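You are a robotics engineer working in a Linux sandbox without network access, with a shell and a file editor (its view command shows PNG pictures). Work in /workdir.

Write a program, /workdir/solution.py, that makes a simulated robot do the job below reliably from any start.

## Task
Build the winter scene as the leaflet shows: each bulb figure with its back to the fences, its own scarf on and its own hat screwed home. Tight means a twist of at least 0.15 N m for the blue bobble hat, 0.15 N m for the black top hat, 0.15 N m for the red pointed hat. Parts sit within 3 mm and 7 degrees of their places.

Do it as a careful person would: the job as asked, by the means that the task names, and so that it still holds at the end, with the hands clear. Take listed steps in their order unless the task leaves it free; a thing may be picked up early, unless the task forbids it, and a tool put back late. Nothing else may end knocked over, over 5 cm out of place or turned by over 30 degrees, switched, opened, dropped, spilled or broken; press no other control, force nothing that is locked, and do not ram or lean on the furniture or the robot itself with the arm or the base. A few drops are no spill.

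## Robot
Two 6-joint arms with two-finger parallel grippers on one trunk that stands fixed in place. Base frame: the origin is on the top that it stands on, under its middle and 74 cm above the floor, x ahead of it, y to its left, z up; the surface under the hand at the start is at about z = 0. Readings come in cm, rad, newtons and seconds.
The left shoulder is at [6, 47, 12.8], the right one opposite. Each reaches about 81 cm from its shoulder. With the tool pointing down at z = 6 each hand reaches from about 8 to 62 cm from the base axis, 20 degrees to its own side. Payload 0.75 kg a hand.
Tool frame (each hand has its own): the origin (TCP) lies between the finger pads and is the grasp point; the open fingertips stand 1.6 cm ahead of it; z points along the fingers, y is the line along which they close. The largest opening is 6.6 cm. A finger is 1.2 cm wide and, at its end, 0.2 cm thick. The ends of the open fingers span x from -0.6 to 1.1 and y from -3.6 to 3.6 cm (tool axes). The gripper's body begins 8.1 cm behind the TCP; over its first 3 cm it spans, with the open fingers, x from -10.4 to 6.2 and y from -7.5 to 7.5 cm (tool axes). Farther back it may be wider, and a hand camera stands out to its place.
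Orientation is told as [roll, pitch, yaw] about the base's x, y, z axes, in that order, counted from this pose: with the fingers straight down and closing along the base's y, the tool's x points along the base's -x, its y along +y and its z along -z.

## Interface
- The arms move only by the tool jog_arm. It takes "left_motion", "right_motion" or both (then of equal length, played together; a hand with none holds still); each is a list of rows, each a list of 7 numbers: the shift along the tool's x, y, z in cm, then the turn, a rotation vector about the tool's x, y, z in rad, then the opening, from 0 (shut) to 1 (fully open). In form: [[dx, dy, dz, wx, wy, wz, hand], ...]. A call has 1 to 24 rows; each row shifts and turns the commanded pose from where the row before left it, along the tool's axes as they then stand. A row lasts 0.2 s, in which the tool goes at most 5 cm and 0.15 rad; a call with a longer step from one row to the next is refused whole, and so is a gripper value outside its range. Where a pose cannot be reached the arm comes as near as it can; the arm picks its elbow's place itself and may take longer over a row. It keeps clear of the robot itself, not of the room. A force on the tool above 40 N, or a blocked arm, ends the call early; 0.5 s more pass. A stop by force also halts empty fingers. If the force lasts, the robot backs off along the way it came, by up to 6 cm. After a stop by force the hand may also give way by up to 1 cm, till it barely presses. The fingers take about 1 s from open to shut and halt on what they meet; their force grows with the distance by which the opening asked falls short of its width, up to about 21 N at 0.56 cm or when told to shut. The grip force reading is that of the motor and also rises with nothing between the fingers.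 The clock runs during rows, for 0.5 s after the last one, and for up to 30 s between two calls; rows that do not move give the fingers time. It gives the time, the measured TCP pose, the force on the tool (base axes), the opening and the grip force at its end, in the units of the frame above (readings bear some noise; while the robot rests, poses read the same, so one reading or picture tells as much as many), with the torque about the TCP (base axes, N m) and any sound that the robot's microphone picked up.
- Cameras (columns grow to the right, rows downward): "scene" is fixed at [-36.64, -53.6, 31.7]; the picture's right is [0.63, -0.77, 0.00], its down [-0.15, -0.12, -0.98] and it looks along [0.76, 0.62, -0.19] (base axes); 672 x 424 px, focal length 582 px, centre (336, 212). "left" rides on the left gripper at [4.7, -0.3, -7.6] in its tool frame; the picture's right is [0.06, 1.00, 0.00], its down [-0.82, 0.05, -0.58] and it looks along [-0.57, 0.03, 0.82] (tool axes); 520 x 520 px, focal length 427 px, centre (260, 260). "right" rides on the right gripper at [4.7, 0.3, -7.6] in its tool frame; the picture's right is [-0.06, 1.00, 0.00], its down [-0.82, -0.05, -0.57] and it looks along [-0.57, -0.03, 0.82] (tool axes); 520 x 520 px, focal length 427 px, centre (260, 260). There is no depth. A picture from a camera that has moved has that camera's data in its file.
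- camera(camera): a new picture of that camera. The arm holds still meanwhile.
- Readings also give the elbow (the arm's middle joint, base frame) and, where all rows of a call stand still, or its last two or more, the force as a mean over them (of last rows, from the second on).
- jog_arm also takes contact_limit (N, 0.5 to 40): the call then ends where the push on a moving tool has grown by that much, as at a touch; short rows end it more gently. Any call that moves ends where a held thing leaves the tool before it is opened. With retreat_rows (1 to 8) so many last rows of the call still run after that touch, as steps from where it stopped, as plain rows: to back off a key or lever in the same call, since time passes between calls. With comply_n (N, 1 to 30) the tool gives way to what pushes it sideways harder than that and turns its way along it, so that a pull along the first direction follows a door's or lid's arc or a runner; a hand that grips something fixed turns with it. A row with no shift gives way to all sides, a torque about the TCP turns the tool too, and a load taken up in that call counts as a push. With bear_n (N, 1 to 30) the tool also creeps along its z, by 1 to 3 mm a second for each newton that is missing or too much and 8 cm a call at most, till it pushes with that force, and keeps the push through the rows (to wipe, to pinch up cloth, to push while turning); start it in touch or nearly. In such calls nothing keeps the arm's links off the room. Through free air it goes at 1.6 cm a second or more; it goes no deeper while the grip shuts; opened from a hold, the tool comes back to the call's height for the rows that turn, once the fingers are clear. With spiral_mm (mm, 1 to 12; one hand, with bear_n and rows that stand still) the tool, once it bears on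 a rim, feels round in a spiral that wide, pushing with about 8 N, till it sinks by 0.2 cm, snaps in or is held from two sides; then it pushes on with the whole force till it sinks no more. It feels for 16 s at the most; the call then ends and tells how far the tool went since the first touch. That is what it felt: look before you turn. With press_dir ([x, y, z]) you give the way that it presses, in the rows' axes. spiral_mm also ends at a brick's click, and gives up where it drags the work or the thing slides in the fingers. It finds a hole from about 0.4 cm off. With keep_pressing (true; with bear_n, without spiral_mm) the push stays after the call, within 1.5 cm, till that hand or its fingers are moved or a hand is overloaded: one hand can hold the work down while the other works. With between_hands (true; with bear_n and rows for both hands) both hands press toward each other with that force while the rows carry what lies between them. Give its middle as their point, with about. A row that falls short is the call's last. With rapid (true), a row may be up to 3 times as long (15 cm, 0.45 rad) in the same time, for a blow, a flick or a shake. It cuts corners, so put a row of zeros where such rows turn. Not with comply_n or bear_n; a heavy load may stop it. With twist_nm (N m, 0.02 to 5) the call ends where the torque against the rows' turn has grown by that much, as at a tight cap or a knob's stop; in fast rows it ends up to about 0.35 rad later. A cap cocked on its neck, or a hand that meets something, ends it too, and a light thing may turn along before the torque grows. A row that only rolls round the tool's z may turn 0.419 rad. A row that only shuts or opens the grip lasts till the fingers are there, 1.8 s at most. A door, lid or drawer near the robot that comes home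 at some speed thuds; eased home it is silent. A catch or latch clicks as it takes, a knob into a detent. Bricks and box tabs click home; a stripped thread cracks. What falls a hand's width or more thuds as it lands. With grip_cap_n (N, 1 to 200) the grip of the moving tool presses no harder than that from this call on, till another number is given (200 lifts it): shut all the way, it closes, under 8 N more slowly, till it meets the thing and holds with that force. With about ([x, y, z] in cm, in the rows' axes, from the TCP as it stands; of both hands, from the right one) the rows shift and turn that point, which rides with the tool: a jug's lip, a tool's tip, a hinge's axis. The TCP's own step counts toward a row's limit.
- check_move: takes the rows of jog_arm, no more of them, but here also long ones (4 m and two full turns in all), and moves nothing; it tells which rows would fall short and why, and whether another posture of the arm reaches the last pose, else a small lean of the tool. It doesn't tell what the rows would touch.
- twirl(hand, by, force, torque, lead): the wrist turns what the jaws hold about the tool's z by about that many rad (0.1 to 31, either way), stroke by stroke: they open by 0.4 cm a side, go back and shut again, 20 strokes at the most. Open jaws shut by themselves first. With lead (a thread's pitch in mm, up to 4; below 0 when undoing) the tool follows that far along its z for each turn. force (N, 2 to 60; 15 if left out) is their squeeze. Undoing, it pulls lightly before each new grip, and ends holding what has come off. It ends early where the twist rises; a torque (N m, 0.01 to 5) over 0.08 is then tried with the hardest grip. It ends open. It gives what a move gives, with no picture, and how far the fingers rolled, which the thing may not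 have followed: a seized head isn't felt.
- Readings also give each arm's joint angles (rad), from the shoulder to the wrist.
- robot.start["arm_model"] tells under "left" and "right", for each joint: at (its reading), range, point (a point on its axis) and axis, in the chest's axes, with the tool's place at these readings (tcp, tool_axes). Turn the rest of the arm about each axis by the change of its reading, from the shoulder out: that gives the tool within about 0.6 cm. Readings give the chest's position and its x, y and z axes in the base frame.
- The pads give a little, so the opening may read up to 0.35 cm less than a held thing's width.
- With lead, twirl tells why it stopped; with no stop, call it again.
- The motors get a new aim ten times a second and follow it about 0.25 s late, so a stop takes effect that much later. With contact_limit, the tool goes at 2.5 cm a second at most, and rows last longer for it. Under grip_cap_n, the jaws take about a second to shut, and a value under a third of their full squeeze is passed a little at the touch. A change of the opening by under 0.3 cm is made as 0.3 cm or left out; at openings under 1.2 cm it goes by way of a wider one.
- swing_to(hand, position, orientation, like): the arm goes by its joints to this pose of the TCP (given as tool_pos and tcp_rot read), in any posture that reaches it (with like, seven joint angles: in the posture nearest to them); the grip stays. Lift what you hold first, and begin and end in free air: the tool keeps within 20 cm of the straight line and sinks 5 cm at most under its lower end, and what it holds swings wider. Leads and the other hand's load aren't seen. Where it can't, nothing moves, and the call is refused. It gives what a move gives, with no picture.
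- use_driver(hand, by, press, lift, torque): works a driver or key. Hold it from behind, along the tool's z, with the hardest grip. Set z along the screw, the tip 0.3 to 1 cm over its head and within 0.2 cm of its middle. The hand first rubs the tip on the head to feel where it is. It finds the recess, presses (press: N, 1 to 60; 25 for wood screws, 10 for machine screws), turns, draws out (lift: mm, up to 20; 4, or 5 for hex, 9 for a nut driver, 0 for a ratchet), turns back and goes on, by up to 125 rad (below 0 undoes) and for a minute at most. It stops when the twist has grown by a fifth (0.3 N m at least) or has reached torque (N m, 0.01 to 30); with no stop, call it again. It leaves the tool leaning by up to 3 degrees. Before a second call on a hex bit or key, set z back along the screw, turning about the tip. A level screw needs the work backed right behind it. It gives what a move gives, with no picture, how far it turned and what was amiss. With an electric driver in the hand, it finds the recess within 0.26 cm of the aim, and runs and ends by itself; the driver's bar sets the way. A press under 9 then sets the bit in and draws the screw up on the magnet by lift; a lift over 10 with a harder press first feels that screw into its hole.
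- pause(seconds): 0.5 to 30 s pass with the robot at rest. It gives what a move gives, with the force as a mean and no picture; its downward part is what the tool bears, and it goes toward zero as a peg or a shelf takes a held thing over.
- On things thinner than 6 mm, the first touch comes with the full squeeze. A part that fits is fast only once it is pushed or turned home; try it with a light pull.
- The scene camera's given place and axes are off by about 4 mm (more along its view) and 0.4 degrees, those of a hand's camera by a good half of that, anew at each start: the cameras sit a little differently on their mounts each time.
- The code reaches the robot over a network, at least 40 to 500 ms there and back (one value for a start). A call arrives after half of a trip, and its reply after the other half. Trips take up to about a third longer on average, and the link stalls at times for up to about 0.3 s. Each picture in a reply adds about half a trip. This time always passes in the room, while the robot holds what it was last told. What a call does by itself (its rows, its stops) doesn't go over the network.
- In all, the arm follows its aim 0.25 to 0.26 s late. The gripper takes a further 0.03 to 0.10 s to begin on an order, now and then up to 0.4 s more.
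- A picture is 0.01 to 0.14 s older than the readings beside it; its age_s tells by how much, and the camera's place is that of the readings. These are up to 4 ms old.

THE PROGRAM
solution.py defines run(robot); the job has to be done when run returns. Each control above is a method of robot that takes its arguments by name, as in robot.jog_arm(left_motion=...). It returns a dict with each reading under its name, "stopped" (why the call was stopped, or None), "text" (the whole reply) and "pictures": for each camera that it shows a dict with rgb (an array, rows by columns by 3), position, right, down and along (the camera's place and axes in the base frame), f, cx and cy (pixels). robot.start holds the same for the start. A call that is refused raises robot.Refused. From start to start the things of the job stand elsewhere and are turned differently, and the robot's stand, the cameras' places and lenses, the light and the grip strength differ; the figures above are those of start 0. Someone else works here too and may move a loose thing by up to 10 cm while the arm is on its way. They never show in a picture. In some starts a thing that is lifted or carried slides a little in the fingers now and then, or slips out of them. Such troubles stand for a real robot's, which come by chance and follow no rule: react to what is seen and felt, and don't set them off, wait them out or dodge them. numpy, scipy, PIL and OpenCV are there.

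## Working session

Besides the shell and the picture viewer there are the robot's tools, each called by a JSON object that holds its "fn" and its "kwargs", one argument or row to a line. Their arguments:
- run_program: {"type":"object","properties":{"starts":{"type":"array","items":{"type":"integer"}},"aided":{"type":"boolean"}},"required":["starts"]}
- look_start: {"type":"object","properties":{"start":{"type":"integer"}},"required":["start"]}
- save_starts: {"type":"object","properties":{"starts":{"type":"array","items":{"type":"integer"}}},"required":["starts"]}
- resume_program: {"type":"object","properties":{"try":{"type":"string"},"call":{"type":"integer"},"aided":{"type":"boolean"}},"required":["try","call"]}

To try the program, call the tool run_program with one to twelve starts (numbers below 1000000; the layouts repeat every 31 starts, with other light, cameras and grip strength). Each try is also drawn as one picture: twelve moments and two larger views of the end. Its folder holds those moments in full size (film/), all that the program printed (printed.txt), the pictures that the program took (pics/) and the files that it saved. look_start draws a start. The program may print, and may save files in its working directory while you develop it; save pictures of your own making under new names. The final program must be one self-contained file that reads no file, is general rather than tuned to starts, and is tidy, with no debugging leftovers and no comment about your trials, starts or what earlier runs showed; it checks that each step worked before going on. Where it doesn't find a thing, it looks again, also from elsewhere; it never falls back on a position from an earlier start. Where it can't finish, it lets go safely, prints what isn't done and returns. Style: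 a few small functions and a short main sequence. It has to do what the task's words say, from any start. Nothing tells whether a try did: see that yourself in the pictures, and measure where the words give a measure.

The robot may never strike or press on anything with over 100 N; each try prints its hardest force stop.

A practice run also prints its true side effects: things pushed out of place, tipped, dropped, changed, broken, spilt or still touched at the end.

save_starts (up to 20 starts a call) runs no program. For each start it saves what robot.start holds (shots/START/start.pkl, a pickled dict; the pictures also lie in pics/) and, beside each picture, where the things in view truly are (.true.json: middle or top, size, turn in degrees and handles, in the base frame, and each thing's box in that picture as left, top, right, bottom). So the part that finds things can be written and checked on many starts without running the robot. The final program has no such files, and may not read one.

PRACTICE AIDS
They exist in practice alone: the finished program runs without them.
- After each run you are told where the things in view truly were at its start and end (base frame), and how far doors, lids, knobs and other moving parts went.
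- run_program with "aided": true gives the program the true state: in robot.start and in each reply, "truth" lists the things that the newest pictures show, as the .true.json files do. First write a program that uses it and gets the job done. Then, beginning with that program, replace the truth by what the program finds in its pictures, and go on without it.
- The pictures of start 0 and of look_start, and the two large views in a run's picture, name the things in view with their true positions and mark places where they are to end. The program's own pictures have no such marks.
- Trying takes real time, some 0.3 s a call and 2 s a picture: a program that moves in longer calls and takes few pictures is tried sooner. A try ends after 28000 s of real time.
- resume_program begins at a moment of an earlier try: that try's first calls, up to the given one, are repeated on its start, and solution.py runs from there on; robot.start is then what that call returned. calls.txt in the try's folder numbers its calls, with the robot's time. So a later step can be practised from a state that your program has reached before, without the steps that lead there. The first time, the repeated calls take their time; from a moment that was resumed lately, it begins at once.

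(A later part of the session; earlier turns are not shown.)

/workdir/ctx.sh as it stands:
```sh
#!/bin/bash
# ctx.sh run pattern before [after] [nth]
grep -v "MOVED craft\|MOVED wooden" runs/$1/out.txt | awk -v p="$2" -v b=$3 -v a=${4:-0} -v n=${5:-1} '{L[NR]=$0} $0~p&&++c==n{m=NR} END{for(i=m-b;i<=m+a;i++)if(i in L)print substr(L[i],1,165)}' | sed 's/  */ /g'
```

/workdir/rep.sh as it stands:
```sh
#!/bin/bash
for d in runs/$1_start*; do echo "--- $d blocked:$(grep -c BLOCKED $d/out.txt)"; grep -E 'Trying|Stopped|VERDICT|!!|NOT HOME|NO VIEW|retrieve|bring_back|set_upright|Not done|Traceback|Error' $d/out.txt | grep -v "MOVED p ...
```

{"fn": "run_program", "kwargs": {
  "starts": [183,184,185,186,187,188,189,190,191,192,193,194],
  "aided": true
}}

```text
start 183: the program ran to its end; ended at 2386 s after 1088 calls; force stops 0; side effects: none; picture: runs/090_start183/film.png
truly, at the start (base frame, cm): pale blue plaque middle [28.9, 0.1, 0.9], turned -171.0 degrees; penguin bulb middle [45.1, 34.7, 6.6], turned -90.0 degrees; yellow scarf ring middle [31.0, -35.3, 2.0], turned 90.0 degrees; snowman bulb middle [45.1, 27.2, 6.6], turned 0.0 degrees; red scarf ring middle [31.0, -19.7, 2.0], turned 90.0 degrees; elf bulb middle [50.1, 44.1, 6.6], turned -122.0 degrees; purple scarf ring middle [31.0, -27.5, 2.0], turned 90.0 degrees; wooden fir tree middle [38.8, 40.2, 5.7], turned 1.0 degrees; craft stick fence middle [29.0, 40.6, 4.0], turned -90.0 degrees; wooden fir tree middle [37.1, 22.1, 4.9], turned -179.0 degrees; craft stick fence middle [29.1, 28.6, 4.0], turned -90.0 degrees; blue bobble hat middle [48.5, -21.8, 3.1], turned -168.0 degrees; black top hat middle [44.1, -28.6, 2.5], turned -29.0 degrees; red pointed hat middle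 [38.5, -14.1, 1.7], turned -22.0 degrees; hat board middle [37.0, -27.5, 0.8], turned -90.0 degrees; figure board middle [38.1, 34.6, 1.2], turned -90.0 degrees
truly, at the end (base frame, cm): pale blue plaque middle [31.5, 0.5, 0.9], turned -171.0 degrees; penguin bulb middle [40.0, 4.7, 6.5], turned -173.0 degrees; yellow scarf ring middle [40.1, 4.8, 7.4], turned -79.0 degrees; snowman bulb middle [31.1, 3.3, 6.5], turned -173.0 degrees; red scarf ring middle [31.1, 3.3, 7.4], turned -71.0 degrees; elf bulb middle [22.2, 1.8, 6.5], turned -172.0 degrees; purple scarf ring middle [22.3, 1.9, 7.4], turned -162.0 degrees; wooden fir tree middle [44.6, -1.4, 5.6], turned 83.0 degrees; craft stick fence middle [36.9, -3.6, 3.9], turned -171.0 degrees; wooden fir tree middle [19.9, -5.4, 5.6], turned -178.0 degrees; craft stick fence middle [27.8, -5.1, 3.9], turned 10.0 degrees; blue bobble hat middle [40.0, 4.7, 12.4], turned 171.0 degrees; black top hat middle [31.1, 3.3, 11.8], turned -121.0 degrees; red pointed hat middle [22.2, 1.8, 13.2], turned -123.0 degrees; yellow t-shirt middle [43.2, -51.9, 3.1], its own corners (two of the hem, then the upper outer ends) [[44.3, -55.1, 0.9], [45.0, -52.5, 0.1], [51.8, -46.1, 0.1], [33.2, -54.6, 0.2]], the middle of its top edge [41.5, -47.5, 0.2], 21% lying open; figure board middle [38.0, 34.7, 1.2], turned -90.0 degrees

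start 184: the program ran to its end; ended at 2422 s after 1052 calls; force stops 0; side effects: none; picture: runs/090_start184/film.png
truly, at the start (base frame, cm): pale blue plaque middle [34.1, 9.8, 0.9], turned -21.0 degrees; penguin bulb middle [44.3, 38.6, 6.6], turned -82.0 degrees; yellow scarf ring middle [31.0, -30.3, 2.0], turned 90.0 degrees; snowman bulb middle [45.3, 31.2, 6.6], turned 8.0 degrees; red scarf ring middle [31.0, -14.7, 2.0], turned 90.0 degrees; elf bulb middle [47.4, 49.6, 6.6], turned 91.0 degrees; purple scarf ring middle [31.0, -22.5, 2.0], turned 90.0 degrees; wooden fir tree middle [37.0, 48.8, 5.7], turned 110.0 degrees; craft stick fence middle [27.6, 42.4, 4.0], turned -82.0 degrees; wooden fir tree middle [36.4, 29.5, 5.7], turned 98.0 degrees; craft stick fence middle [29.2, 30.6, 4.0], turned -82.0 degrees; blue bobble hat middle [50.9, -24.7, 2.9], turned 115.0 degrees; black top hat middle [37.2, -26.4, 2.5], turned 86.0 degrees; red pointed hat middle [39.3, -19.1, 2.2], turned -8.0 degrees; figure board middle [37.3, 37.7, 1.2], turned -82.0 degrees; hat board middle [37.0, -22.5, 0.8], turned -90.0 degrees
truly, at the end (base frame, cm): pale blue plaque middle [34.1, 9.8, 0.9], turned -21.0 degrees; penguin bulb middle [24.7, 10.5, 6.5], turned -24.0 degrees; yellow scarf ring middle [24.7, 10.5, 7.4], turned 66.0 degrees; snowman bulb middle [33.0, 7.2, 6.5], turned -24.0 degrees; red scarf ring middle [33.1, 7.2, 7.4], turned 73.0 degrees; elf bulb middle [41.4, 3.9, 6.5], turned -24.0 degrees; purple scarf ring middle [41.4, 3.9, 7.4], turned -88.0 degrees; wooden fir tree middle [47.2, 9.0, 5.6], turned 166.0 degrees; craft stick fence middle [40.3, 12.8, 3.9], turned 158.0 degrees; wooden fir tree middle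 [23.9, 18.1, 5.6], turned 87.0 degrees; craft stick fence middle [31.5, 16.2, 3.9], turned 159.0 degrees; blue bobble hat middle [24.7, 10.5, 12.4], turned -78.0 degrees; black top hat middle [33.0, 7.2, 11.8], turned -122.0 degrees; red pointed hat middle [41.4, 3.9, 13.2], turned -169.0 degrees; yellow t-shirt middle [43.2, -46.9, 3.1], its own corners (two of the hem, then the upper outer ends) [[44.3, -50.1, 0.9], [45.0, -47.5, 0.1], [51.8, -41.1, 0.1], [33.2, -49.6, 0.2]], the middle of its top edge [41.5, -42.5, 0.2], 21% lying open; figure board middle [37.3, 37.7, 1.2], turned -82.0 degrees

start 185: the program ran to its end; ended at 2606 s after 1098 calls; force stops 0; side effects: none; picture: runs/090_start185/film.png
truly, at the start (base frame, cm): pale blue plaque middle [30.1, 9.3, 0.9], turned -15.0 degrees; penguin bulb middle [39.5, 37.5, 6.6], turned -90.0 degrees; yellow scarf ring middle [26.0, -30.3, 2.0], turned 90.0 degrees; snowman bulb middle [39.4, 30.0, 6.6], turned 0.0 degrees; red scarf ring middle [26.0, -14.7, 2.0], turned 90.0 degrees; elf bulb middle [39.5, 45.0, 6.6], turned -90.0 degrees; purple scarf ring middle [26.0, -22.5, 2.0], turned 90.0 degrees; wooden fir tree middle [32.1, 37.4, 5.7], turned -143.0 degrees; craft stick fence middle [23.5, 43.6, 4.0], turned -90.0 degrees; wooden fir tree middle [21.3, 21.4, 1.7], turned 77.0 degrees; craft stick fence middle [23.3, 31.6, 4.0], turned -90.0 degrees; blue bobble hat middle [44.7, -24.1, 3.1], turned -178.0 degrees; black top hat middle [34.5, -13.5, 2.5], turned 0.0 degrees; red pointed hat middle [37.1, -20.6, 2.2], turned 2.0 degrees; figure board middle [32.5, 37.5, 1.2], turned -90.0 degrees; hat board middle [32.0, -22.5, 0.8], turned -90.0 degrees
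truly, at the end (base frame, cm): pale blue plaque middle [30.2, 9.3, 0.9], turned -15.0 degrees; penguin bulb middle [20.7, 9.0, 6.5], turned -17.0 degrees; yellow scarf ring middle [20.8, 9.0, 7.4], turned -30.0 degrees; snowman bulb middle [29.4, 6.6, 6.5], turned -18.0 degrees; red scarf ring middle [29.4, 6.6, 7.4], turned 78.0 degrees; elf bulb middle [38.1, 4.2, 6.5], turned -17.0 degrees; purple scarf ring middle [38.1, 4.3, 7.4], turned 72.0 degrees; wooden fir tree middle [19.2, 16.5, 5.6], turned -145.0 degrees; craft stick fence middle [27.0, 15.4, 3.9], turned 165.0 degrees; wooden fir tree middle [43.3, 9.8, 5.6], turned -49.0 degrees; craft stick fence middle [36.1, 12.9, 3.9], turned 165.0 degrees; blue bobble hat middle [20.7, 9.0, 12.4], turned 123.0 degrees; black top hat middle [29.4, 6.6, 11.8], turned -109.0 degrees; red pointed hat middle [38.1, 4.2, 13.2], turned 168.0 degrees; yellow t-shirt middle [38.2, -46.9, 3.1], its own corners (two of the hem, then the upper outer ends) [[39.3, -50.1, 0.9], [40.0, -47.5, 0.1], [46.8, -41.1, 0.1], [28.2, -49.6, 0.2]], the middle of its top edge [36.5, -42.5, 0.2], 21% lying open; figure board middle [32.5, 37.5, 1.2], turned -91.0 degrees

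start 186: the program ran to its end; ended at 2294 s after 1096 calls; force stops 0; side effects: none; picture: runs/090_start186/film.png
truly, at the start (base frame, cm): pale blue plaque middle [26.8, 6.3, 0.9], turned -8.0 degrees; penguin bulb middle [44.4, 37.1, 6.6], turned -89.0 degrees; yellow scarf ring middle [31.0, -30.3, 2.0], turned 90.0 degrees; snowman bulb middle [44.5, 29.6, 6.6], turned 1.0 degrees; red scarf ring middle [31.0, -14.7, 2.0], turned 90.0 degrees; elf bulb middle [44.3, 44.6, 6.6], turned -89.0 degrees; purple scarf ring middle [31.0, -22.5, 2.0], turned 90.0 degrees; wooden fir tree middle [35.2, 49.6, 4.9], turned 1.0 degrees; craft stick fence middle [28.4, 42.9, 4.0], turned -89.0 degrees; wooden fir tree middle [35.5, 29.0, 5.7], turned 91.0 degrees; craft stick fence middle [28.5, 30.9, 4.0], turned -89.0 degrees; blue bobble hat middle [48.2, -17.1, 3.1], turned -9.0 degrees; black top hat middle [23.2, -10.2, 2.2], turned 83.0 degrees; red pointed hat middle [42.3, -12.0, 2.2], turned 80.0 degrees; hat board middle [37.0, -22.5, 0.8], turned -90.0 degrees; figure board middle [37.4, 37.1, 1.2], turned -89.0 degrees
truly, at the end (base frame, cm): pale blue plaque middle [30.0, 7.7, 0.9], turned -9.0 degrees; penguin bulb middle [20.7, 6.4, 6.5], turned -11.0 degrees; yellow scarf ring middle [20.7, 6.4, 7.4], turned -45.0 degrees; snowman bulb middle [29.6, 5.0, 6.5], turned -11.0 degrees; red scarf ring middle [29.6, 5.0, 7.4], turned -77.0 degrees; elf bulb middle [38.5, 3.5, 6.5], turned -11.0 degrees; purple scarf ring middle [38.4, 3.5, 7.4], turned -81.0 degrees; wooden fir tree middle [18.3, 13.7, 5.6], turned -8.0 degrees; craft stick fence middle [26.1, 13.4, 3.9], turned 170.0 degrees; wooden fir tree middle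 [43.0, 9.7, 5.6], turned -169.0 degrees; craft stick fence middle [35.4, 11.9, 3.9], turned 171.0 degrees; blue bobble hat middle [20.7, 6.4, 12.4], turned -75.0 degrees; black top hat middle [29.6, 5.0, 11.8], turned 94.0 degrees; red pointed hat middle [38.5, 3.5, 13.2], turned -177.0 degrees; yellow t-shirt middle [43.2, -46.9, 3.1], its own corners (two of the hem, then the upper outer ends) [[44.3, -50.1, 0.9], [45.0, -47.5, 0.1], [51.8, -41.1, 0.1], [33.2, -49.6, 0.2]], the middle of its top edge [41.5, -42.5, 0.2], 21% lying open; figure board middle [37.5, 37.1, 1.2], turned -89.0 degrees

start 187: the program ran to its end; ended at 2267 s after 1097 calls; force stops 0; side effects: none; picture: runs/090_start187/film.png
truly, at the start (base frame, cm): pale blue plaque middle [24.3, 2.2, 0.9], turned 169.0 degrees; penguin bulb middle [45.2, 33.8, 6.6], turned -91.0 degrees; yellow scarf ring middle [31.5, -35.9, 2.0], turned 90.0 degrees; snowman bulb middle [45.1, 26.3, 6.6], turned -1.0 degrees; red scarf ring middle [31.6, -20.3, 2.0], turned 90.0 degrees; elf bulb middle [50.8, 44.2, 6.6], turned 68.0 degrees; purple scarf ring middle [31.6, -28.1, 2.0], turned 90.0 degrees; wooden fir tree middle [38.2, 34.9, 5.7], turned -143.0 degrees; craft stick fence middle [29.4, 40.1, 4.0], turned -91.0 degrees; wooden fir tree middle [36.0, 26.0, 5.7], turned 89.0 degrees; craft stick fence middle [29.1, 28.1, 4.0], turned -91.0 degrees; blue bobble hat middle [45.9, -27.9, 3.1], turned 4.0 degrees; black top hat middle [46.5, -36.0, 2.5], turned 86.0 degrees; red pointed hat middle [46.5, -14.9, 1.7], turned -51.0 degrees; hat board middle [37.6, -28.1, 0.8], turned -90.0 degrees; winter scene leaflet middle [63.0, 2.5, 13.3], turned -90.0 degrees
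truly, at the end (base frame, cm): pale blue plaque middle [31.6, 2.4, 0.9], turned 169.0 degrees; penguin bulb middle [40.9, 3.4, 6.5], turned 167.0 degrees; yellow scarf ring middle [40.9, 3.4, 7.4], turned -113.0 degrees; snowman bulb middle [32.1, 5.2, 6.5], turned 167.0 degrees; red scarf ring middle [32.1, 5.2, 7.4], turned 75.0 degrees; elf bulb middle [23.3, 6.9, 6.5], turned 166.0 degrees; purple scarf ring middle [23.3, 6.9, 7.4], turned -110.0 degrees; wooden fir tree middle [43.0, -3.9, 5.6], turned 136.0 degrees; craft stick fence middle [35.2, -3.4, 3.9], turned 169.0 degrees; wooden fir tree middle [18.6, 0.9, 5.6], turned -106.0 degrees; craft stick fence middle [26.0, -1.5, 3.9], turned -11.0 degrees; blue bobble hat middle [40.9, 3.4, 12.4], turned 3.0 degrees; black top hat middle [32.1, 5.2, 11.8], turned 127.0 degrees; red pointed hat middle [23.3, 6.9, 13.2], turned 164.0 degrees; yellow t-shirt middle [43.2, -51.9, 3.1], its own corners (two of the hem, then the upper outer ends) [[44.3, -55.1, 0.9], [45.0, -52.5, 0.1], [51.8, -46.1, 0.1], [33.2, -54.6, 0.2]], the middle of its top edge [41.5, -47.5, 0.2], 21% lying open; figure board middle [38.2, 33.9, 1.2], turned -91.0 degrees

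start 188: the program ran to its end; ended at 2705 s after 1213 calls; force stops 0; side effects: none; picture: runs/090_start188/film.png
truly, at the start (base frame, cm): pale blue plaque middle [23.7, -2.2, 0.9], turned 13.0 degrees; penguin bulb middle [43.9, 27.4, 6.6], turned -93.0 degrees; yellow scarf ring middle [32.5, -41.5, 2.0], turned 92.0 degrees; snowman bulb middle [43.6, 20.0, 6.6], turned -3.0 degrees; red scarf ring middle [31.9, -25.9, 2.0], turned 92.0 degrees; elf bulb middle [44.3, 34.9, 6.6], turned -93.0 degrees; purple scarf ring middle [32.2, -33.7, 2.0], turned 92.0 degrees; wooden fir tree middle [35.3, 35.9, 5.7], turned 87.0 degrees; craft stick fence middle [28.2, 34.2, 4.0], turned -93.0 degrees; wooden fir tree middle [33.2, 29.5, 5.7], turned -165.0 degrees; craft stick fence middle [27.7, 22.2, 4.0], turned -93.0 degrees; blue bobble hat middle [52.6, -29.2, 2.8], turned -68.0 degrees; black top hat middle [44.8, -20.2, 2.3], turned 82.0 degrees; red pointed hat middle [38.8, -29.0, 2.2], turned -102.0 degrees; figure board middle [36.9, 27.8, 1.2], turned -93.0 degrees; hat board middle [38.2, -33.5, 0.8], turned -88.0 degrees
truly, at the end (base frame, cm): pale blue plaque middle [27.8, -3.1, 0.9], turned 13.0 degrees; penguin bulb middle [19.7, -7.9, 6.5], turned 11.0 degrees; yellow scarf ring middle [19.7, -7.9, 7.4], turned -152.0 degrees; snowman bulb middle [28.5, -5.8, 6.5], turned 11.0 degrees; red scarf ring middle [28.5, -5.8, 7.4], turned 17.0 degrees; elf bulb middle [37.2, -3.8, 6.5], turned 13.0 degrees; purple scarf ring middle [37.2, -3.8, 7.4], turned -156.0 degrees; wooden fir tree middle [14.7, -2.0, 5.6], turned 29.0 degrees; craft stick fence middle [22.1, 0.8, 3.9], turned -167.0 degrees; wooden fir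 tree middle [39.1, 3.6, 5.6], turned 58.0 degrees; craft stick fence middle [31.3, 2.8, 3.9], turned -167.0 degrees; blue bobble hat middle [19.7, -7.9, 12.4], turned 75.0 degrees; black top hat middle [28.5, -5.8, 11.8], turned 46.0 degrees; red pointed hat middle [37.2, -3.8, 13.2], turned 162.0 degrees; red tea towel middle [39.2, 53.5, 1.7], its own corners [[39.8, 44.3, 0.8], [22.1, 50.2, 0.9], [58.8, 54.6, 0.1], [38.8, 44.5, 0.1]], 37% lying open; yellow t-shirt middle [43.2, -56.9, 3.1], its own corners (two of the hem, then the upper outer ends) [[44.3, -60.1, 0.9], [45.0, -57.5, 0.1], [51.8, -51.1, 0.1], [33.2, -59.6, 0.2]], the middle of its top edge [41.5, -52.5, 0.2], 21% lying open

start 189: the program ran to its end; ended at 2286 s after 1088 calls; force stops 0; side effects: none; picture: runs/090_start189/film.png
truly, at the start (base frame, cm): pale blue plaque middle [24.1, 12.6, 0.9], turned -7.0 degrees; penguin bulb middle [44.7, 37.3, 6.6], turned -92.0 degrees; yellow scarf ring middle [31.0, -30.3, 2.0], turned 90.0 degrees; snowman bulb middle [44.4, 29.8, 6.6], turned -2.0 degrees; red scarf ring middle [31.0, -14.7, 2.0], turned 90.0 degrees; elf bulb middle [45.0, 44.8, 6.6], turned -92.0 degrees; purple scarf ring middle [31.0, -22.5, 2.0], turned 90.0 degrees; wooden fir tree middle [36.0, 45.7, 5.7], turned 88.0 degrees; craft stick fence middle [29.0, 44.0, 4.0], turned -92.0 degrees; wooden fir tree middle [32.9, 27.2, 5.7], turned -120.0 degrees; craft stick fence middle [28.4, 32.0, 4.0], turned -92.0 degrees; blue bobble hat middle [49.7, -29.8, 3.1], turned 16.0 degrees; black top hat middle [40.1, -29.9, 2.5], turned 3.0 degrees; red pointed hat middle [48.3, -14.0, 2.2], turned 66.0 degrees; hat board middle [37.0, -22.5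, 0.8], turned -90.0 degrees; winter scene leaflet middle [63.0, 7.5, 13.3], turned -90.0 degrees
truly, at the end (base frame, cm): pale blue plaque middle [27.9, 14.2, 0.9], turned -25.0 degrees; penguin bulb middle [18.6, 15.4, 6.5], turned -27.0 degrees; yellow scarf ring middle [18.6, 15.4, 7.4], turned -88.0 degrees; snowman bulb middle [26.7, 11.7, 6.5], turned -27.0 degrees; red scarf ring middle [26.8, 11.6, 7.4], turned 47.0 degrees; elf bulb middle [34.9, 7.9, 6.5], turned -27.0 degrees; purple scarf ring middle [34.9, 7.9, 7.4], turned -79.0 degrees; wooden fir tree middle [18.3, 23.1, 5.6], turned 69.0 degrees; craft stick fence middle [34.3, 16.7, 3.9], turned 155.0 degrees; wooden fir tree middle [40.9, 12.6, 5.6], turned -37.0 degrees; craft stick fence middle [25.8, 20.7, 3.9], turned 155.0 degrees; blue bobble hat middle [18.6, 15.4, 12.4], turned -32.0 degrees; black top hat middle [26.7, 11.7, 11.8], turned 19.0 degrees; red pointed hat middle [34.9, 7.9, 13.2], turned 180.0 degrees; yellow t-shirt middle [43.2, -46.9, 3.1], its own corners (two of the hem, then the upper outer ends) [[44.3, -50.1, 0.9], [45.0, -47.5, 0.1], [51.8, -41.1, 0.1], [33.2, -49.6, 0.2]], the middle of its top edge [41.5, -42.5, 0.2], 21% lying open; figure board middle [37.6, 37.7, 1.2], turned -92.0 degrees

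start 190: the program ran to its end; ended at 2870 s after 1157 calls; force stops 0; side effects: none; picture: runs/090_start190/film.png
truly, at the start (base frame, cm): pale blue plaque middle [33.1, 5.4, 0.9], turned -156.0 degrees; penguin bulb middle [43.8, 34.0, 6.6], turned -89.0 degrees; yellow scarf ring middle [31.8, -36.4, 2.0], turned 90.0 degrees; snowman bulb middle [44.0, 26.5, 6.6], turned 1.0 degrees; red scarf ring middle [31.9, -20.8, 2.0], turned 90.0 degrees; elf bulb middle [59.9, 45.1, 2.6], turned -88.0 degrees; purple scarf ring middle [31.8, -28.6, 2.0], turned 90.0 degrees; wooden fir tree middle [36.4, 38.6, 5.7], turned 85.0 degrees; craft stick fence middle [27.7, 39.7, 4.0], turned -89.0 degrees; wooden fir tree middle [36.7, 30.5, 5.7], turned 24.0 degrees; craft stick fence middle [27.9, 27.7, 4.0], turned -89.0 degrees; blue bobble hat middle [44.8, -30.5, 3.1], turned -92.0 degrees; black top hat middle [40.5, -38.5, 2.5], turned 56.0 degrees; red pointed hat middle [42.4, -18.6, 2.2], turned 21.0 degrees; figure board middle [36.8, 33.8, 1.2], turned -89.0 degrees; hat board middle [37.8, -28.6, 0.8], turned -90.0 degrees
truly, at the end (base frame, cm): pale blue plaque middle [33.1, 5.5, 0.9], turned -156.0 degrees; penguin bulb middle [40.2, 11.6, 6.5], turned -159.0 degrees; yellow scarf ring middle [40.2, 11.6, 7.4], turned 90.0 degrees; snowman bulb middle [31.9, 8.0, 6.5], turned -158.0 degrees; red scarf ring middle [31.9, 8.0, 7.4], turned -80.0 degrees; elf bulb middle [23.7, 4.4, 6.5], turned -158.0 degrees; purple scarf ring middle [23.7, 4.4, 7.4], turned -25.0 degrees; wooden fir tree middle [46.1, 6.9, 5.6], turned 145.0 degrees; craft stick fence middle [30.8, -1.0, 3.9], turned 24.0 degrees; wooden fir tree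 middle [23.3, -3.2, 5.6], turned -41.0 degrees; craft stick fence middle [39.4, 2.8, 3.9], turned 23.0 degrees; blue bobble hat middle [40.2, 11.6, 12.4], turned -130.0 degrees; black top hat middle [31.9, 8.0, 11.8], turned 73.0 degrees; red pointed hat middle [23.7, 4.4, 13.2], turned -134.0 degrees; yellow t-shirt middle [43.2, -51.9, 3.1], its own corners (two of the hem, then the upper outer ends) [[44.3, -55.1, 0.9], [45.0, -52.5, 0.1], [51.8, -46.1, 0.1], [33.2, -54.6, 0.2]], the middle of its top edge [41.5, -47.5, 0.2], 21% lying open; figure board middle [36.8, 33.8, 1.2], turned -89.0 degrees

start 191: the program ran to its end; ended at 2264 s after 1037 calls; force stops 0; side effects: none; picture: runs/090_start191/film.png
truly, at the start (base frame, cm): pale blue plaque middle [31.0, 2.9, 0.9], turned -172.0 degrees; penguin bulb middle [44.0, 32.5, 6.6], turned -90.0 degrees; yellow scarf ring middle [31.0, -35.3, 2.0], turned 90.0 degrees; snowman bulb middle [48.3, 24.4, 6.6], turned -165.0 degrees; red scarf ring middle [31.0, -19.7, 2.0], turned 90.0 degrees; elf bulb middle [44.0, 40.0, 6.6], turned -90.0 degrees; purple scarf ring middle [31.0, -27.5, 2.0], turned 90.0 degrees; wooden fir tree middle [35.0, 40.5, 5.7], turned 90.0 degrees; craft stick fence middle [28.0, 38.5, 4.0], turned -90.0 degrees; wooden fir tree middle [40.2, 22.0, 5.7], turned -105.0 degrees; craft stick fence middle [28.0, 26.5, 4.0], turned -90.0 degrees; blue bobble hat middle [50.5, -16.4, 2.8], turned -88.0 degrees; black top hat middle [49.8, -31.4, 2.5], turned -116.0 degrees; red pointed hat middle [41.1, -21.1, 2.2], turned 112.0 degrees; figure board middle [37.0, 32.5, 1.2], turned -90.0 degrees; hat board middle [37.0, -27.5, 0.8], turned -90.0 degrees
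truly, at the end (base frame, cm): pale blue plaque middle [31.0, 2.8, 0.9], turned -172.0 degrees; penguin bulb middle [39.5, 6.9, 6.5], turned -174.0 degrees; yellow scarf ring middle [39.4, 6.9, 7.4], turned -104.0 degrees; snowman bulb middle [30.6, 5.6, 6.5], turned -174.0 degrees; red scarf ring middle [30.6, 5.6, 7.4], turned -59.0 degrees; elf bulb middle [21.7, 4.3, 6.5], turned -174.0 degrees; purple scarf ring middle [21.7, 4.3, 7.4], turned -42.0 degrees; wooden fir tree middle [43.9, 0.6, 5.6], turned 170.0 degrees; craft stick fence middle [27.0, -2.8, 3.9], turned 8.0 degrees; wooden fir tree middle [19.2, -2.9, 5.6], turned 104.0 degrees; craft stick fence middle [36.4, -1.4, 3.9], turned -172.0 degrees; blue bobble hat middle [39.5, 6.9, 12.4], turned 9.0 degrees; black top hat middle [30.6, 5.6, 11.8], turned -154.0 degrees; red pointed hat middle [21.7, 4.3, 13.2], turned -165.0 degrees; yellow t-shirt middle [43.2, -51.9, 3.1], its own corners (two of the hem, then the upper outer ends) [[44.3, -55.1, 0.9], [45.0, -52.5, 0.1], [51.8, -46.1, 0.1], [33.2, -54.6, 0.2]], the middle of its top edge [41.5, -47.5, 0.2], 21% lying open; red tea towel middle [39.2, 58.5, 1.7], its own corners [[39.8, 49.3, 0.8], [22.1, 55.2, 0.9], [58.8, 59.6, 0.1], [38.8, 49.5, 0.1]], 37% lying open

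start 192: the program ran to its end; ended at 2794 s after 1359 calls; force stops 0; side effects: none; picture: runs/090_start192/film.png
truly, at the start (base frame, cm): pale blue plaque middle [33.9, -2.7, 0.9], turned 18.0 degrees; penguin bulb middle [44.5, 28.4, 6.6], turned -95.0 degrees; yellow scarf ring middle [31.0, -40.3, 2.0], turned 90.0 degrees; snowman bulb middle [43.9, 20.9, 6.6], turned -5.0 degrees; red scarf ring middle [31.0, -24.7, 2.0], turned 90.0 degrees; elf bulb middle [45.2, 35.9, 6.6], turned -95.0 degrees; purple scarf ring middle [31.0, -32.5, 2.0], turned 90.0 degrees; wooden fir tree middle [37.6, 27.2, 5.7], turned 71.0 degrees; craft stick fence middle [29.1, 35.8, 4.0], turned -95.0 degrees; wooden fir tree middle [34.9, 21.2, 5.7], turned 85.0 degrees; craft stick fence middle [28.1, 23.8, 4.0], turned -95.0 degrees; blue bobble hat middle [38.3, -27.6, 3.1], turned 36.0 degrees; black top hat middle [50.8, -39.5, 2.3], turned -14.0 degrees; red pointed hat middle [50.0, -29.4, 2.0], turned 150.0 degrees; hat board middle [37.0, -32.5, 0.8], turned -90.0 degrees; figure board middle [37.6, 29.0, 1.2], turned -95.0 degrees
truly, at the end (base frame, cm): pale blue plaque middle [33.3, -4.4, 0.9], turned 18.0 degrees; penguin bulb middle [25.6, -9.8, 6.5], turned 15.0 degrees; yellow scarf ring middle [25.5, -9.8, 7.4], turned 42.0 degrees; snowman bulb middle [34.2, -7.1, 6.5], turned 15.0 degrees; red scarf ring middle [34.2, -7.1, 7.4], turned 36.0 degrees; elf bulb middle [42.7, -4.4, 6.5], turned 17.0 degrees; purple scarf ring middle [42.7, -4.4, 7.4], turned 77.0 degrees; wooden fir tree middle [37.6, 27.2, 5.7], turned 71.0 degrees; craft stick fence middle [29.1, 35.8, 4.0], turned -95.0 degrees; wooden fir tree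 middle [34.9, 21.2, 5.7], turned 85.0 degrees; craft stick fence middle [28.1, 23.8, 4.0], turned -95.0 degrees; blue bobble hat middle [25.6, -9.8, 12.4], turned 60.0 degrees; black top hat middle [34.2, -7.1, 11.8], turned -17.0 degrees; red pointed hat middle [39.2, -15.0, 1.4], turned -177.0 degrees; red tea towel middle [39.2, 53.5, 1.7], its own corners [[39.8, 44.3, 0.8], [22.1, 50.2, 0.9], [58.8, 54.6, 0.1], [38.8, 44.5, 0.1]], 37% lying open; yellow t-shirt middle [43.2, -56.9, 3.1], its own corners (two of the hem, then the upper outer ends) [[44.3, -60.1, 0.9], [45.0, -57.5, 0.1], [51.8, -51.1, 0.1], [33.2, -59.6, 0.2]], the middle of its top edge [41.5, -52.5, 0.2], 21% lying open

start 193: the program ran to its end; ended at 2694 s after 1213 calls; force stops 0; side effects: none; picture: runs/090_start193/film.png
truly, at the start (base frame, cm): pale blue plaque middle [37.6, 7.6, 0.9], turned -94.0 degrees; penguin bulb middle [44.1, 38.3, 6.6], turned -86.0 degrees; yellow scarf ring middle [31.0, -30.3, 2.0], turned 90.0 degrees; snowman bulb middle [44.6, 30.8, 6.6], turned 4.0 degrees; red scarf ring middle [31.0, -14.7, 2.0], turned 90.0 degrees; elf bulb middle [43.5, 45.7, 6.6], turned -86.0 degrees; purple scarf ring middle [31.0, -22.5, 2.0], turned 90.0 degrees; wooden fir tree middle [34.5, 45.5, 5.7], turned 94.0 degrees; craft stick fence middle [27.6, 43.0, 4.0], turned -86.0 degrees; wooden fir tree middle [37.3, 30.9, 5.7], turned 71.0 degrees; craft stick fence middle [28.6, 31.0, 4.0], turned -86.0 degrees; blue bobble hat middle [51.0, -22.5, 2.9], turned 78.0 degrees; black top hat middle [47.2, -31.1, 2.5], turned 136.0 degrees; red pointed hat middle [44.1, -14.7, 2.2], turned -24.0 degrees; hat board middle [37.0, -22.5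, 0.8], turned -90.0 degrees; figure board middle [37.1, 37.7, 1.2], turned -86.0 degrees
truly, at the end (base frame, cm): pale blue plaque middle [37.6, 7.6, 0.9], turned -94.0 degrees; penguin bulb middle [35.4, 16.8, 6.5], turned -96.0 degrees; yellow scarf ring middle [35.4, 16.8, 7.4], turned 117.0 degrees; snowman bulb middle [34.8, 7.8, 6.5], turned -94.0 degrees; red scarf ring middle [34.8, 7.8, 7.4], turned 77.0 degrees; elf bulb middle [34.2, -1.2, 6.5], turned -96.0 degrees; purple scarf ring middle [34.2, -1.2, 7.4], turned -103.0 degrees; wooden fir tree middle [42.5, 19.8, 5.6], turned 12.0 degrees; craft stick fence middle [42.2, 2.5, 3.9], turned 86.0 degrees; wooden fir tree middle [40.8, -5.1, 5.6], turned -68.0 degrees; craft stick fence middle [43.0, 11.9, 3.9], turned 86.0 degrees; blue bobble hat middle [35.4, 16.8, 12.4], turned 161.0 degrees; black top hat middle [34.8, 7.8, 11.8], turned 86.0 degrees; red pointed hat middle [34.2, -1.2, 13.2], turned -153.0 degrees; yellow t-shirt middle [43.2, -46.9, 3.1], its own corners (two of the hem, then the upper outer ends) [[44.3, -50.1, 0.9], [45.0, -47.5, 0.1], [51.8, -41.1, 0.1], [33.2, -49.6, 0.2]], the middle of its top edge [41.5, -42.5, 0.2], 21% lying open; figure board middle [36.9, 37.7, 1.2], turned -86.0 degrees

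start 194: the program ran to its end; ended at 2240 s after 1066 calls; force stops 0; side effects: none; picture: runs/090_start194/film.png
truly, at the start (base frame, cm): pale blue plaque middle [28.6, 4.7, 0.9], turned 20.0 degrees; penguin bulb middle [39.1, 37.8, 6.6], turned -86.0 degrees; yellow scarf ring middle [26.9, -31.3, 2.0], turned 94.0 degrees; snowman bulb middle [39.6, 30.3, 6.6], turned 4.0 degrees; red scarf ring middle [25.8, -15.7, 2.0], turned 94.0 degrees; elf bulb middle [38.5, 45.3, 6.6], turned -86.0 degrees; purple scarf ring middle [26.3, -23.5, 2.0], turned 94.0 degrees; wooden fir tree middle [27.2, 45.3, 4.8], turned -151.0 degrees; craft stick fence middle [22.5, 42.6, 4.0], turned -86.0 degrees; wooden fir tree middle [30.7, 29.1, 5.7], turned 94.0 degrees; craft stick fence middle [23.5, 30.6, 4.0], turned -86.0 degrees; blue bobble hat middle [34.6, -21.5, 3.1], turned 40.0 degrees; black top hat middle [42.2, -29.4, 2.5], turned 88.0 degrees; red pointed hat middle [34.0, -33.2, 2.2], turned 172.0 degrees; figure board middle [32.1, 37.3, 1.2], turned -86.0 degrees; hat board middle [32.3, -23.0, 0.8], turned -86.0 degrees
truly, at the end (base frame, cm): pale blue plaque middle [31.5, 3.4, 0.9], turned 19.0 degrees; penguin bulb middle [23.9, -2.2, 6.5], turned 18.0 degrees; yellow scarf ring middle [24.0, -2.2, 7.4], turned -176.0 degrees; snowman bulb middle [32.4, 0.8, 6.5], turned 18.0 degrees; red scarf ring middle [32.4, 0.8, 7.4], turned 88.0 degrees; elf bulb middle [40.9, 3.7, 6.5], turned 18.0 degrees; purple scarf ring middle [40.9, 3.8, 7.4], turned 101.0 degrees; wooden fir tree middle [18.4, 3.1, 5.6], turned 148.0 degrees; craft stick fence middle [25.3, 6.6, 3.9], turned 19.0 degrees; wooden fir tree middle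 [42.0, 11.3, 5.6], turned -37.0 degrees; craft stick fence middle [34.3, 9.7, 3.9], turned -161.0 degrees; blue bobble hat middle [23.9, -2.2, 12.4], turned 61.0 degrees; black top hat middle [32.4, 0.8, 11.8], turned -22.0 degrees; red pointed hat middle [40.9, 3.7, 13.2], turned 171.0 degrees; yellow t-shirt middle [38.2, -46.9, 3.1], its own corners (two of the hem, then the upper outer ends) [[39.3, -50.1, 0.9], [40.0, -47.5, 0.1], [46.8, -41.1, 0.1], [28.2, -49.6, 0.2]], the middle of its top edge [36.5, -42.5, 0.2], 21% lying open; figure board middle [32.2, 37.2, 1.2], turned -86.0 degrees
```

```bash
cd /workdir; ./rep.sh 090 170 14
```

```text
--- runs/090_start183 blocked:2
 1858   NOT HOME d[-0.03  0.05  0.34] t0.7 y-0.3 [-2.1  4.8  7.8] 0.72
 2070   set_upright
 2386  VERDICT OK cpu233 real1863
--- runs/090_start184 blocked:2
Trying again: the bobble hat is no longer where it was.
 2422  VERDICT OK cpu270 real1999
--- runs/090_start185 blocked:2
  807   NOT HOME d[-0.25 -0.05  0.77] t0.5 y0.3 [3.  8.1 1.9] 5.68
 1030   NOT HOME d[-0.14 -0.08  0.96] t0.6 y0.0 [0.9 1.8 0.6] 5.43
 2606  VERDICT OK cpu337 real2122
--- runs/090_start186 blocked:3
Trying again: the bobble hat is no longer where it was.
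 1638   NO VIEW [21.14  6.69 13.02]
 2294  VERDICT OK cpu252 real1865
--- runs/090_start187 blocked:0
Trying again: the fingers have missed the plaque.
 1716   !! stopped in row 6 (left hand): the held thing left the tool;  [] [(array([ 0.43, -0.23,  2.28, -0.05,  1.09,  1.91]), array([30., 37.,  9.]), array([-1.7,  1.3,
Trying again: the left fence has slipped out of the fingers.
 2267  VERDICT OK cpu298 real1936
--- runs/090_start188 blocked:1
  590   !!  [" row 1 (row 1: the arm would meet the robot's body; short by 0.9 cm and 0.052 rad)"] [(array([-1.14, -0.53,  1.66,  2.01,  2.16, -0.07]), array([ 21., -44.,
 1141   !!MOVED yellow scarf ring [19.7, -7.9, 7.4] -155.0 2 -> [19.8, -8.3, 7.5] -154.0 8
Trying again: the fingers have missed the bobble hat.
Trying again: the fingers have missed the top hat.
Trying again: the fingers have missed the pointed hat.
Trying again: the fingers have missed the bobble hat.
Trying again: the fingers have missed the top hat.
 2406   set_upright
 2704  VERDICT OK cpu297 real2107
--- runs/090_start189 blocked:4
  679   NOT HOME d[ 0.08 -0.24  1.36] t0.8 y0.1 [3.4 7.6 1.7] 5.66
  703   NOT HOME d[ 0.12 -0.04  1.69] t0.6 y0.1 [2.7 9.1 1.8] 5.66
  752   !!MOVED snowman bulb [27.0, 11.4, 6.5] -25.0 4 -> [26.7, 11.6, 6.5] -24.0 1
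 2286  VERDICT OK cpu251 real1895
--- runs/090_start190 blocked:4
 2348   set_upright
 2870  VERDICT OK cpu256 real2087
--- runs/090_start191 blocked:1
 1799   set_upright
 2264  VERDICT OK cpu232 real1803
--- runs/090_start192 blocked:10
Trying again: the elf does not go into its place.
Not done: pointed hat, left fence, right fence, left tree, right tree.
 2794  VERDICT ['pointed hat 14.50 t107 y0', 'left fence 24.91 t0 y67', 'right fence 23.45 t0 y67', 'left tree 29.58 t0 y0', 'right tree 20.09 t0 y0'] cpu269 real2119
--- runs/090_start193 blocked:8
Trying again: the top hat is no longer where it was.
 2260   set_upright
 2694  VERDICT OK cpu303 real2128
--- runs/090_start194 blocked:0
 1689   NOT HOME d[-0.02 -0.21  0.31] t0.5 y-0.3 [ 2.3  0.3 12.7] 0.71
 1753   set_upright
 2240  VERDICT OK cpu280 real1970
```

```bash
cd /workdir; ./ctx.sh 090_start192 "== pointed hat 1" 0 70 | grep -v "final\|MOVED" | cut -c1-140
```

```text
 1848 == pointed hat 1 cpu182 real1502 mem417 call867
 1861 near [148, 149] m1.14(l0.44 s0.70 n178) Terr[0.21 0.15 0.07] tilt 119/119 
 1861 plan right p110 @[0. 0. 1.8] [ 39. -18. 2.]
 1874 last 150 m0.56(l0.27 s0.65 n66) [ 0.04 0.01 -0.01] Terr[0.26 0.16 0.06] tilt 119/119
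 1880 grasp right 3.43 [-0.15 0. 0.08]
 1882 set_down
 1892 load [151, 152, 153] s0.64 n126 d[-0.1 0.04 -0.09] t0.7 y-0.0 Tmm[-2.5 0.8 1.3] tilt 108/108
 1902 home d[0.05 0. 0.06] t0.7 y0.1 [-3. -3.6 12.9] 3.43
 1908 == pointed hat 2 cpu187 real1553 mem417 call897
 1919 near [154, 155] m1.10(l0.47 s0.63 n190) Terr[ 0.17 -0.09 0.01] tilt 110/109 
 1924 plan right p110 @[0. 0. 1.8] [ 39. -18. 2.]
 1938 last 157 m0.50(l0.29 s0.55 n56) [-0.05 0.04 -0.01] Terr[ 0.13 -0.04 0. ] tilt 110/109
 1944 grasp right 3.43 [ 0. 0. -0.01]
 1946 set_down
 1955 load [158, 159, 160] s0.69 n135 d[-0.01 0.04 -0.07] t2.9 y0.0 Tmm[-2.9 0.9 1.4] tilt 105/106
 1965 home d[0.15 0.33 0.33] t0.5 y-0.8 [-1.6 -1.6 9. ] 3.43
 1971 == pointed hat 3 cpu194 real1607 mem417 call929
 1985 near [161, 162] m1.25(l0.51 s0.73 n235) Terr[ 0.08 -0.05 0.03] tilt 109/109 
 1990 plan right p110 @[0. 0. 1.8] [ 39. -18. 2.]
 2003 last 164 m0.57(l0.29 s0.65 n66) [ 0. 0.01 -0. ] Terr[ 0.09 -0.04 0.03] tilt 109/109
 2008 grasp right 3.46 [ 0.02 0. -0.03]
 2011 set_down
 2020 load [165, 166, 167] s0.71 n139 d[ 0.19 0.05 -0.02] t1.1 y-0.0 Tmm[-1.7 1.9 1.9] tilt 107/107
 2029 home d[0.1 0.11 0.09] t0.3 y-0.5 [-1.5 -0.8 12.5] 3.46
 2035 == pointed hat 4 cpu201 real1663 mem417 call962
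 2050 near [168, 169] m1.23(l0.49 s0.74 n233) Terr[ 0.13 -0. 0.02] tilt 110/109 
 2054 plan right p110 @[0. 0. 1.8] [ 39. -18. 2.]
 2068 last 171 m0.53(l0.29 s0.60 n61) [ 0.02 0.02 -0. ] Terr[0.15 0.01 0.02] tilt 110/109
 2075 grasp right 3.43 [0.1 0. 0.05]
 2077 set_down
 2086 load [172, 173, 174] s0.71 n145 d[ 0.09 0.03 -0.02] t0.7 y-0.0 Tmm[-2.4 1.1 1.3] tilt 107/107
 2096 home d[0.04 0.01 0.1 ] t0.5 y-0.1 [-2.6 -3.4 12.6] 3.43
 2102 == pointed hat 5 cpu208 real1717 mem417 call997
 2116 near [175, 176] m1.23(l0.51 s0.71 n229) Terr[ 0.12 0.01 -0. ] tilt 109/109 
 2120 plan right p110 @[0. 0. 1.8] [ 39. -18. 2.]
 2133 last 178 m0.56(l0.29 s0.64 n63) [ 0.02 0.02 -0.01] Terr[ 0.14 0.03 -0.01] tilt 109/109
 2139 grasp right 3.43 [0.03 0. 0.03]
 2141 set_down
 2149 load [179, 180, 181] s0.72 n141 d[ 0.08 0.04 -0.07] t0.6 y-0.0 Tmm[-2.1 1. 0.7] tilt 108/108
 2159 home d[-0.03 0.22 -0.15] t0.4 y-0.3 [-1.6 -0.5 10.9] 3.43
 2165 == pointed hat 6 cpu214 real1768 mem417 call1030
 2176 near [182, 183] m1.13(l0.45 s0.68 n203) Terr[ 0.21 -0.07 0.01] tilt 111/109 
 2181 plan right p110 @[0. 0. 1.8] [ 39. -18. 2.]
 2194 last 185 m0.50(l0.26 s0.63 n57) [-0.07 0.04 -0.01] Terr[ 0.14 -0.03 0. ] tilt 111/109
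 2200 grasp right 3.43 [-0.08 0. 0.01]
 2202 set_down
 2211 load [186, 187, 188] s0.69 n135 d[0. 0.07 0.01] t1.6 y0.0 Tmm[-2.4 1.2 1.1] tilt 106/106
 2220 home d[ 0.04 0.1 -0.04] t0.2 y-0.4 [-2.1 -1.6 12.3] 3.43
 2226 == pointed hat 7 cpu221 real1819 mem417 call1062
 2240 near [189, 190] m1.24(l0.51 s0.73 n231) Terr[ 0.13 -0.02 -0.01] tilt 110/109 
 2245 plan right p110 @[0. 0. 1.8] [ 39. -18. 2.]
 2258 last 192 m0.53(l0.30 s0.60 n55) [-0.02 0.01 -0. ] Terr[ 0.11 -0.01 -0.01] tilt 110/109
 2264 grasp right 3.43 [-0.03 0. -0.04]
 2266 set_down
 2273 load [193, 194, 195] s0.69 n136 d[ 0.11 -0.01 -0.06] t1.6 y-0.0 Tmm[-2.9 1. 1. ] tilt 107/107
 2283 home d[ 0.09 0.11 -0.02] t0.1 y-0.4 [-3.9 -3. 12.2] 3.43
 2289 == pointed hat 8 cpu227 real1862 mem417 call1095
 2303 near [196, 197] m1.23(l0.50 s0.73 n235) Terr[ 0.14 -0.03 0.02] tilt 109/109 
 2307 plan right p110 @[0. 0. 1.8] [ 39. -18. 2.]
 2320 last 199 m0.55(l0.29 s0.61 n62) [ 0.01 0.03 -0.01] Terr[0.15 0. 0.02] tilt 109/109
 2326 grasp right 3.43 [0.02 0. 0.09]
 2328 set_down
 2336 load [200, 201, 202] s0.72 n142 d[0.07 0.06 0. ] t1.0 y-0.0 Tmm[-2.8 0.6 1.3] tilt 107/107
 2345 home d[ 0.01 0.1 -0.11] t0.4 y-0.1 [-3.5 -3.6 10.4] 3.43
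 2351 == pointed hat 9 cpu233 real1897 mem417 call1127
 2365 near [203, 204] m1.20(l0.48 s0.72 n231) Terr[ 0.06 -0.04 0.01] tilt 109/109 
 2370 plan right p110 @[0. 0. 1.8] [ 39. -18. 2.]
 2384 last 206 m0.57(l0.30 s0.64 n65) [ 0.03 0.03 -0.01] Terr[ 0.09 -0.01 0.01] tilt 109/109
 2390 grasp right 3.43 [0.01 0. 0.01]
 2392 set_down
 2400 load [207, 208, 209] s0.71 n136 d[ 0.11 0.09 -0.01] t0.9 y-0.0 Tmm[-2.5 0.7 0.6] tilt 108/107
```

```bash
cd /workdir; grep -v "MOVED craft\|MOVED wooden" runs/090_start188/out.txt | sed -n '/== bobble hat 1/,$p' | grep -v "stroke\|near .* \[.*|\|final\|review" | head -70 | cut -c1-170 | sed 's/  */ /g'
```

```text
 1008 == bobble hat 1 cpu152 real1048 mem416 call453
 1020 near [98, 99] m1.12(l0.43 s0.69 n168) Terr[0.03 0.08 0.04] tilt 14/15 
 1020 plan right p20 @[0. 0. 1.8] in
 1028 last 100 m0.74(l0.22 s0.81 n96) [ 0.06 0.02 -0.01] Terr[0.1 0.1 0.02] tilt 14/15
 1034 grasp right 3.34 [ 0.08 0. -0.08]
 1066 base s0.57 n63 d[ 0.1 0.04 -0. ] t0.2 y-0.0
 1066 load [102, 103, 104] s0.42 n121 d[ 0.39 -0.3 -0.07] t4.4 y0.0 Tmm[-0.9 -1.2 -0. ] tilt 5/1
 1074 lineup 8s d[-0.05 0.04 -0.05] t0.4 y0.7
 1086 home d[-0.25 0.1 0.02] t0.9 y0.7 [ 0.4 0.6 11.2] 3.34
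 1086 roll 0.28 room 5.0
 1096 == bobble hat 2 cpu157 real1093 mem416 call498
 1114 last 107 m0.63(l0.26 s0.68 n81) [-0.18 0.06 0.05] Terr[-0.01 0.03 -0.03] tilt 0/0
 1141 !!MOVED yellow scarf ring [19.7, -7.9, 7.4] -155.0 2 -> [19.8, -8.3, 7.5] -154.0 8
 1146 MISSED (3.99, 32.3, None, array([-1.1, -2.9, 1.9]), 108) want 3.35
Trying again: the fingers have missed the bobble hat.
 1180 == top hat 1 cpu162 real1137 mem416 call536
 1191 near [114, 115] m0.67(l0.23 s0.59 n113) Terr[-0.04 0.08 0.02] tilt 17/17 
 1191 find top hat [114, 115] m0.32(l0.23 s0.27 n51) Terr[ 0.41 1.18 -0.35] tilt 99/17
 1202 near [114, 115, 116] m0.98(l0.32 s0.66 n183) Terr[0.03 0.05 0.03] tilt 15/17 
 1202 plan right p0 @[0. 0. 1.7] in
 1211 last 117 m0.44(l0.21 s0.60 n56) [-0.01 0.09 0. ] Terr[0.03 0.14 0.03] tilt 15/17
 1217 grasp right 3.36 [-0.03 0. 0.01]
 1247 base s0.76 n125 d[ 0.13 -0.03 -0.03] t0.1 y0.0
 1247 load [119, 120, 121] s0.65 n112 d[ 0.11 0.01 -0.07] t1.1 y-0.0 Tmm[0. 0.3 0.3] tilt 1/1
 1255 lineup 8s d[ 0.02 -0.06 -0.16] t0.6 y0.0
 1268 home d[-0.01 -0.06 -0.06] t0.3 y0.2 [ 1.2 5.7 11.7] 3.34
 1268 roll 0.28 room 5.0
 1277 == top hat 2 cpu170 real1192 mem416 call582
 1299 last 124 m0.49(l0.28 s0.59 n55) [-0.15 -0. 0.02] Terr[-0.05 0.11 0.01] tilt 0/0
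 1330 MISSED (4.18, 32.3, None, array([-2. , -4. , 0.3]), 125) want 3.35
Trying again: the fingers have missed the top hat.
 1359 == pointed hat 1 cpu175 real1233 mem416 call620
 1372 near [131, 132] m1.16(l0.40 s0.77 n242) Terr[0.19 0.08 0.02] tilt 109/109 
 1372 plan right p70 @[0. 0. 1.7] in
 1381 last 133 m0.65(l0.29 s0.68 n79) [0.02 0.04 0. ] Terr[0.21 0.12 0.03] tilt 109/109
 1386 grasp right 3.36 [0.03 0. 0.01]
 1409 base s0.74 n100 d[ 0.14 0.07 -0.01] t0.2 y0.0
 1409 load [135, 136, 137] s0.53 n159 d[-0.11 0.01 -0.15] t0.4 y-0.0 Tmm[0. 0.9 0.3] tilt 0/1
 1416 lineup 7s d[ 0.02 0.03 -0. ] t0.3 y0.1
 1429 home d[ 0.05 -0.05 -0.01] t0.9 y-0.0 [-1.7 -2.4 8.2] 3.34
 1429 roll 0.28 room 3.9
 1437 == pointed hat 2 cpu179 real1276 mem416 call664
 1464 last 140 m0.71(l0.26 s0.75 n89) [-0.11 -0.15 -0.04] Terr[ 0. 0.09 -0.08] tilt 0/0
 1499 MISSED (3.99, 31.7, None, array([-4.7, -6.6, -0.4]), 141) want 3.35
Trying again: the fingers have missed the pointed hat.
 1529 == bobble hat 3 cpu184 real1318 mem416 call705
 1548 last 149 m0.65(l0.26 s0.69 n85) [-0.02 0.04 0.02] Terr[-0.03 0.06 -0.02] tilt 0/0
 1596 MISSED (4.16, 31.8, None, array([1.2, 1.9, 3.3]), 150) want 3.35
Trying again: the fingers have missed the bobble hat.
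 1629 == top hat 3 cpu189 real1371 mem416 call748
 1647 last 158 m0.49(l0.29 s0.56 n53) [0.01 0.04 0.02] Terr[-0.05 0.06 0.01] tilt 0/0
 1699 MISSED (4.03, 31.6, None, array([-0.3, -4. , 0.5]), 159) want 3.35
Trying again: the fingers have missed the top hat.
 1732 == pointed hat 3 cpu193 real1422 mem416 call790
 1756 last 167 m0.65(l0.27 s0.71 n80) [0.01 0.06 0.02] Terr[ 0.01 0.07 -0.01] tilt 0/0
 1799 edge 1 [-0.24 -0.08 -0.34] 0.7 -> [-0.07 -0. -0.11] 0.3 lead [-0.9 0.84 0.3 ]
 1834 edge 1 [-0.07 0.13 -0.27] 0.2 -> [-0.21 -0.02 -0.27] 0.4 lead [-1.07 0.98 0.4 ]
 1861 turned 0.71 of 1.92 -> 12.2 right True [' w3.34 tq0.14', '! w3.34 tq-0.09']
 1866 edge 2 [-0.05 0.03 -0.27] 0.2 -> [-0.09 0.03 0.28] 0.2 lead [0.02 0.23 0.15]
 1881 turned 0.40 of 0.42 -> 12.6 right True ['! w3.34 tq-0.09', '! w3.34 tq0.07']
 1887 == pointed hat 4 cpu195 real1498 mem416 call859
 1895 == bobble hat 4 cpu195 real1503 mem416 call864
 1909 last 172 m0.68(l0.27 s0.71 n85) [-0.06 0.07 0.04] Terr[-0.07 0.1 -0.12] tilt 0/0
 1936 edge 1 [-0.37 0.24 -0.09] 0.8 -> [-0.23 0.14 -0.1 ] 0.2 lead [-0.3 -0.04 -0.42]
 2010 turned 0.10 of 1.92 -> 15.4 right True [' w3.34 tq0.21', '! w3.34 tq-0.07']
 2027 turned 0.28 of 0.42 -> 15.6 right True ['! w3.34 tq-0.07', '! w3.34 tq-0.03']
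 2032 == bobble hat 5 cpu197 real1572 mem416 call919
 2042 == top hat 4 cpu198 real1580 mem416 call925
 2060 last 177 m0.47(l0.25 s0.60 n56) [-0.01 0.03 0.01] Terr[-0.06 0.04 -0.01] tilt 0/0
 2084 edge 2 [-0.23 -0.12 -0.35] 0.6 -> [-0.11 0.03 -0.05] 0.3 lead [-0.05 0.27 0.15]
```

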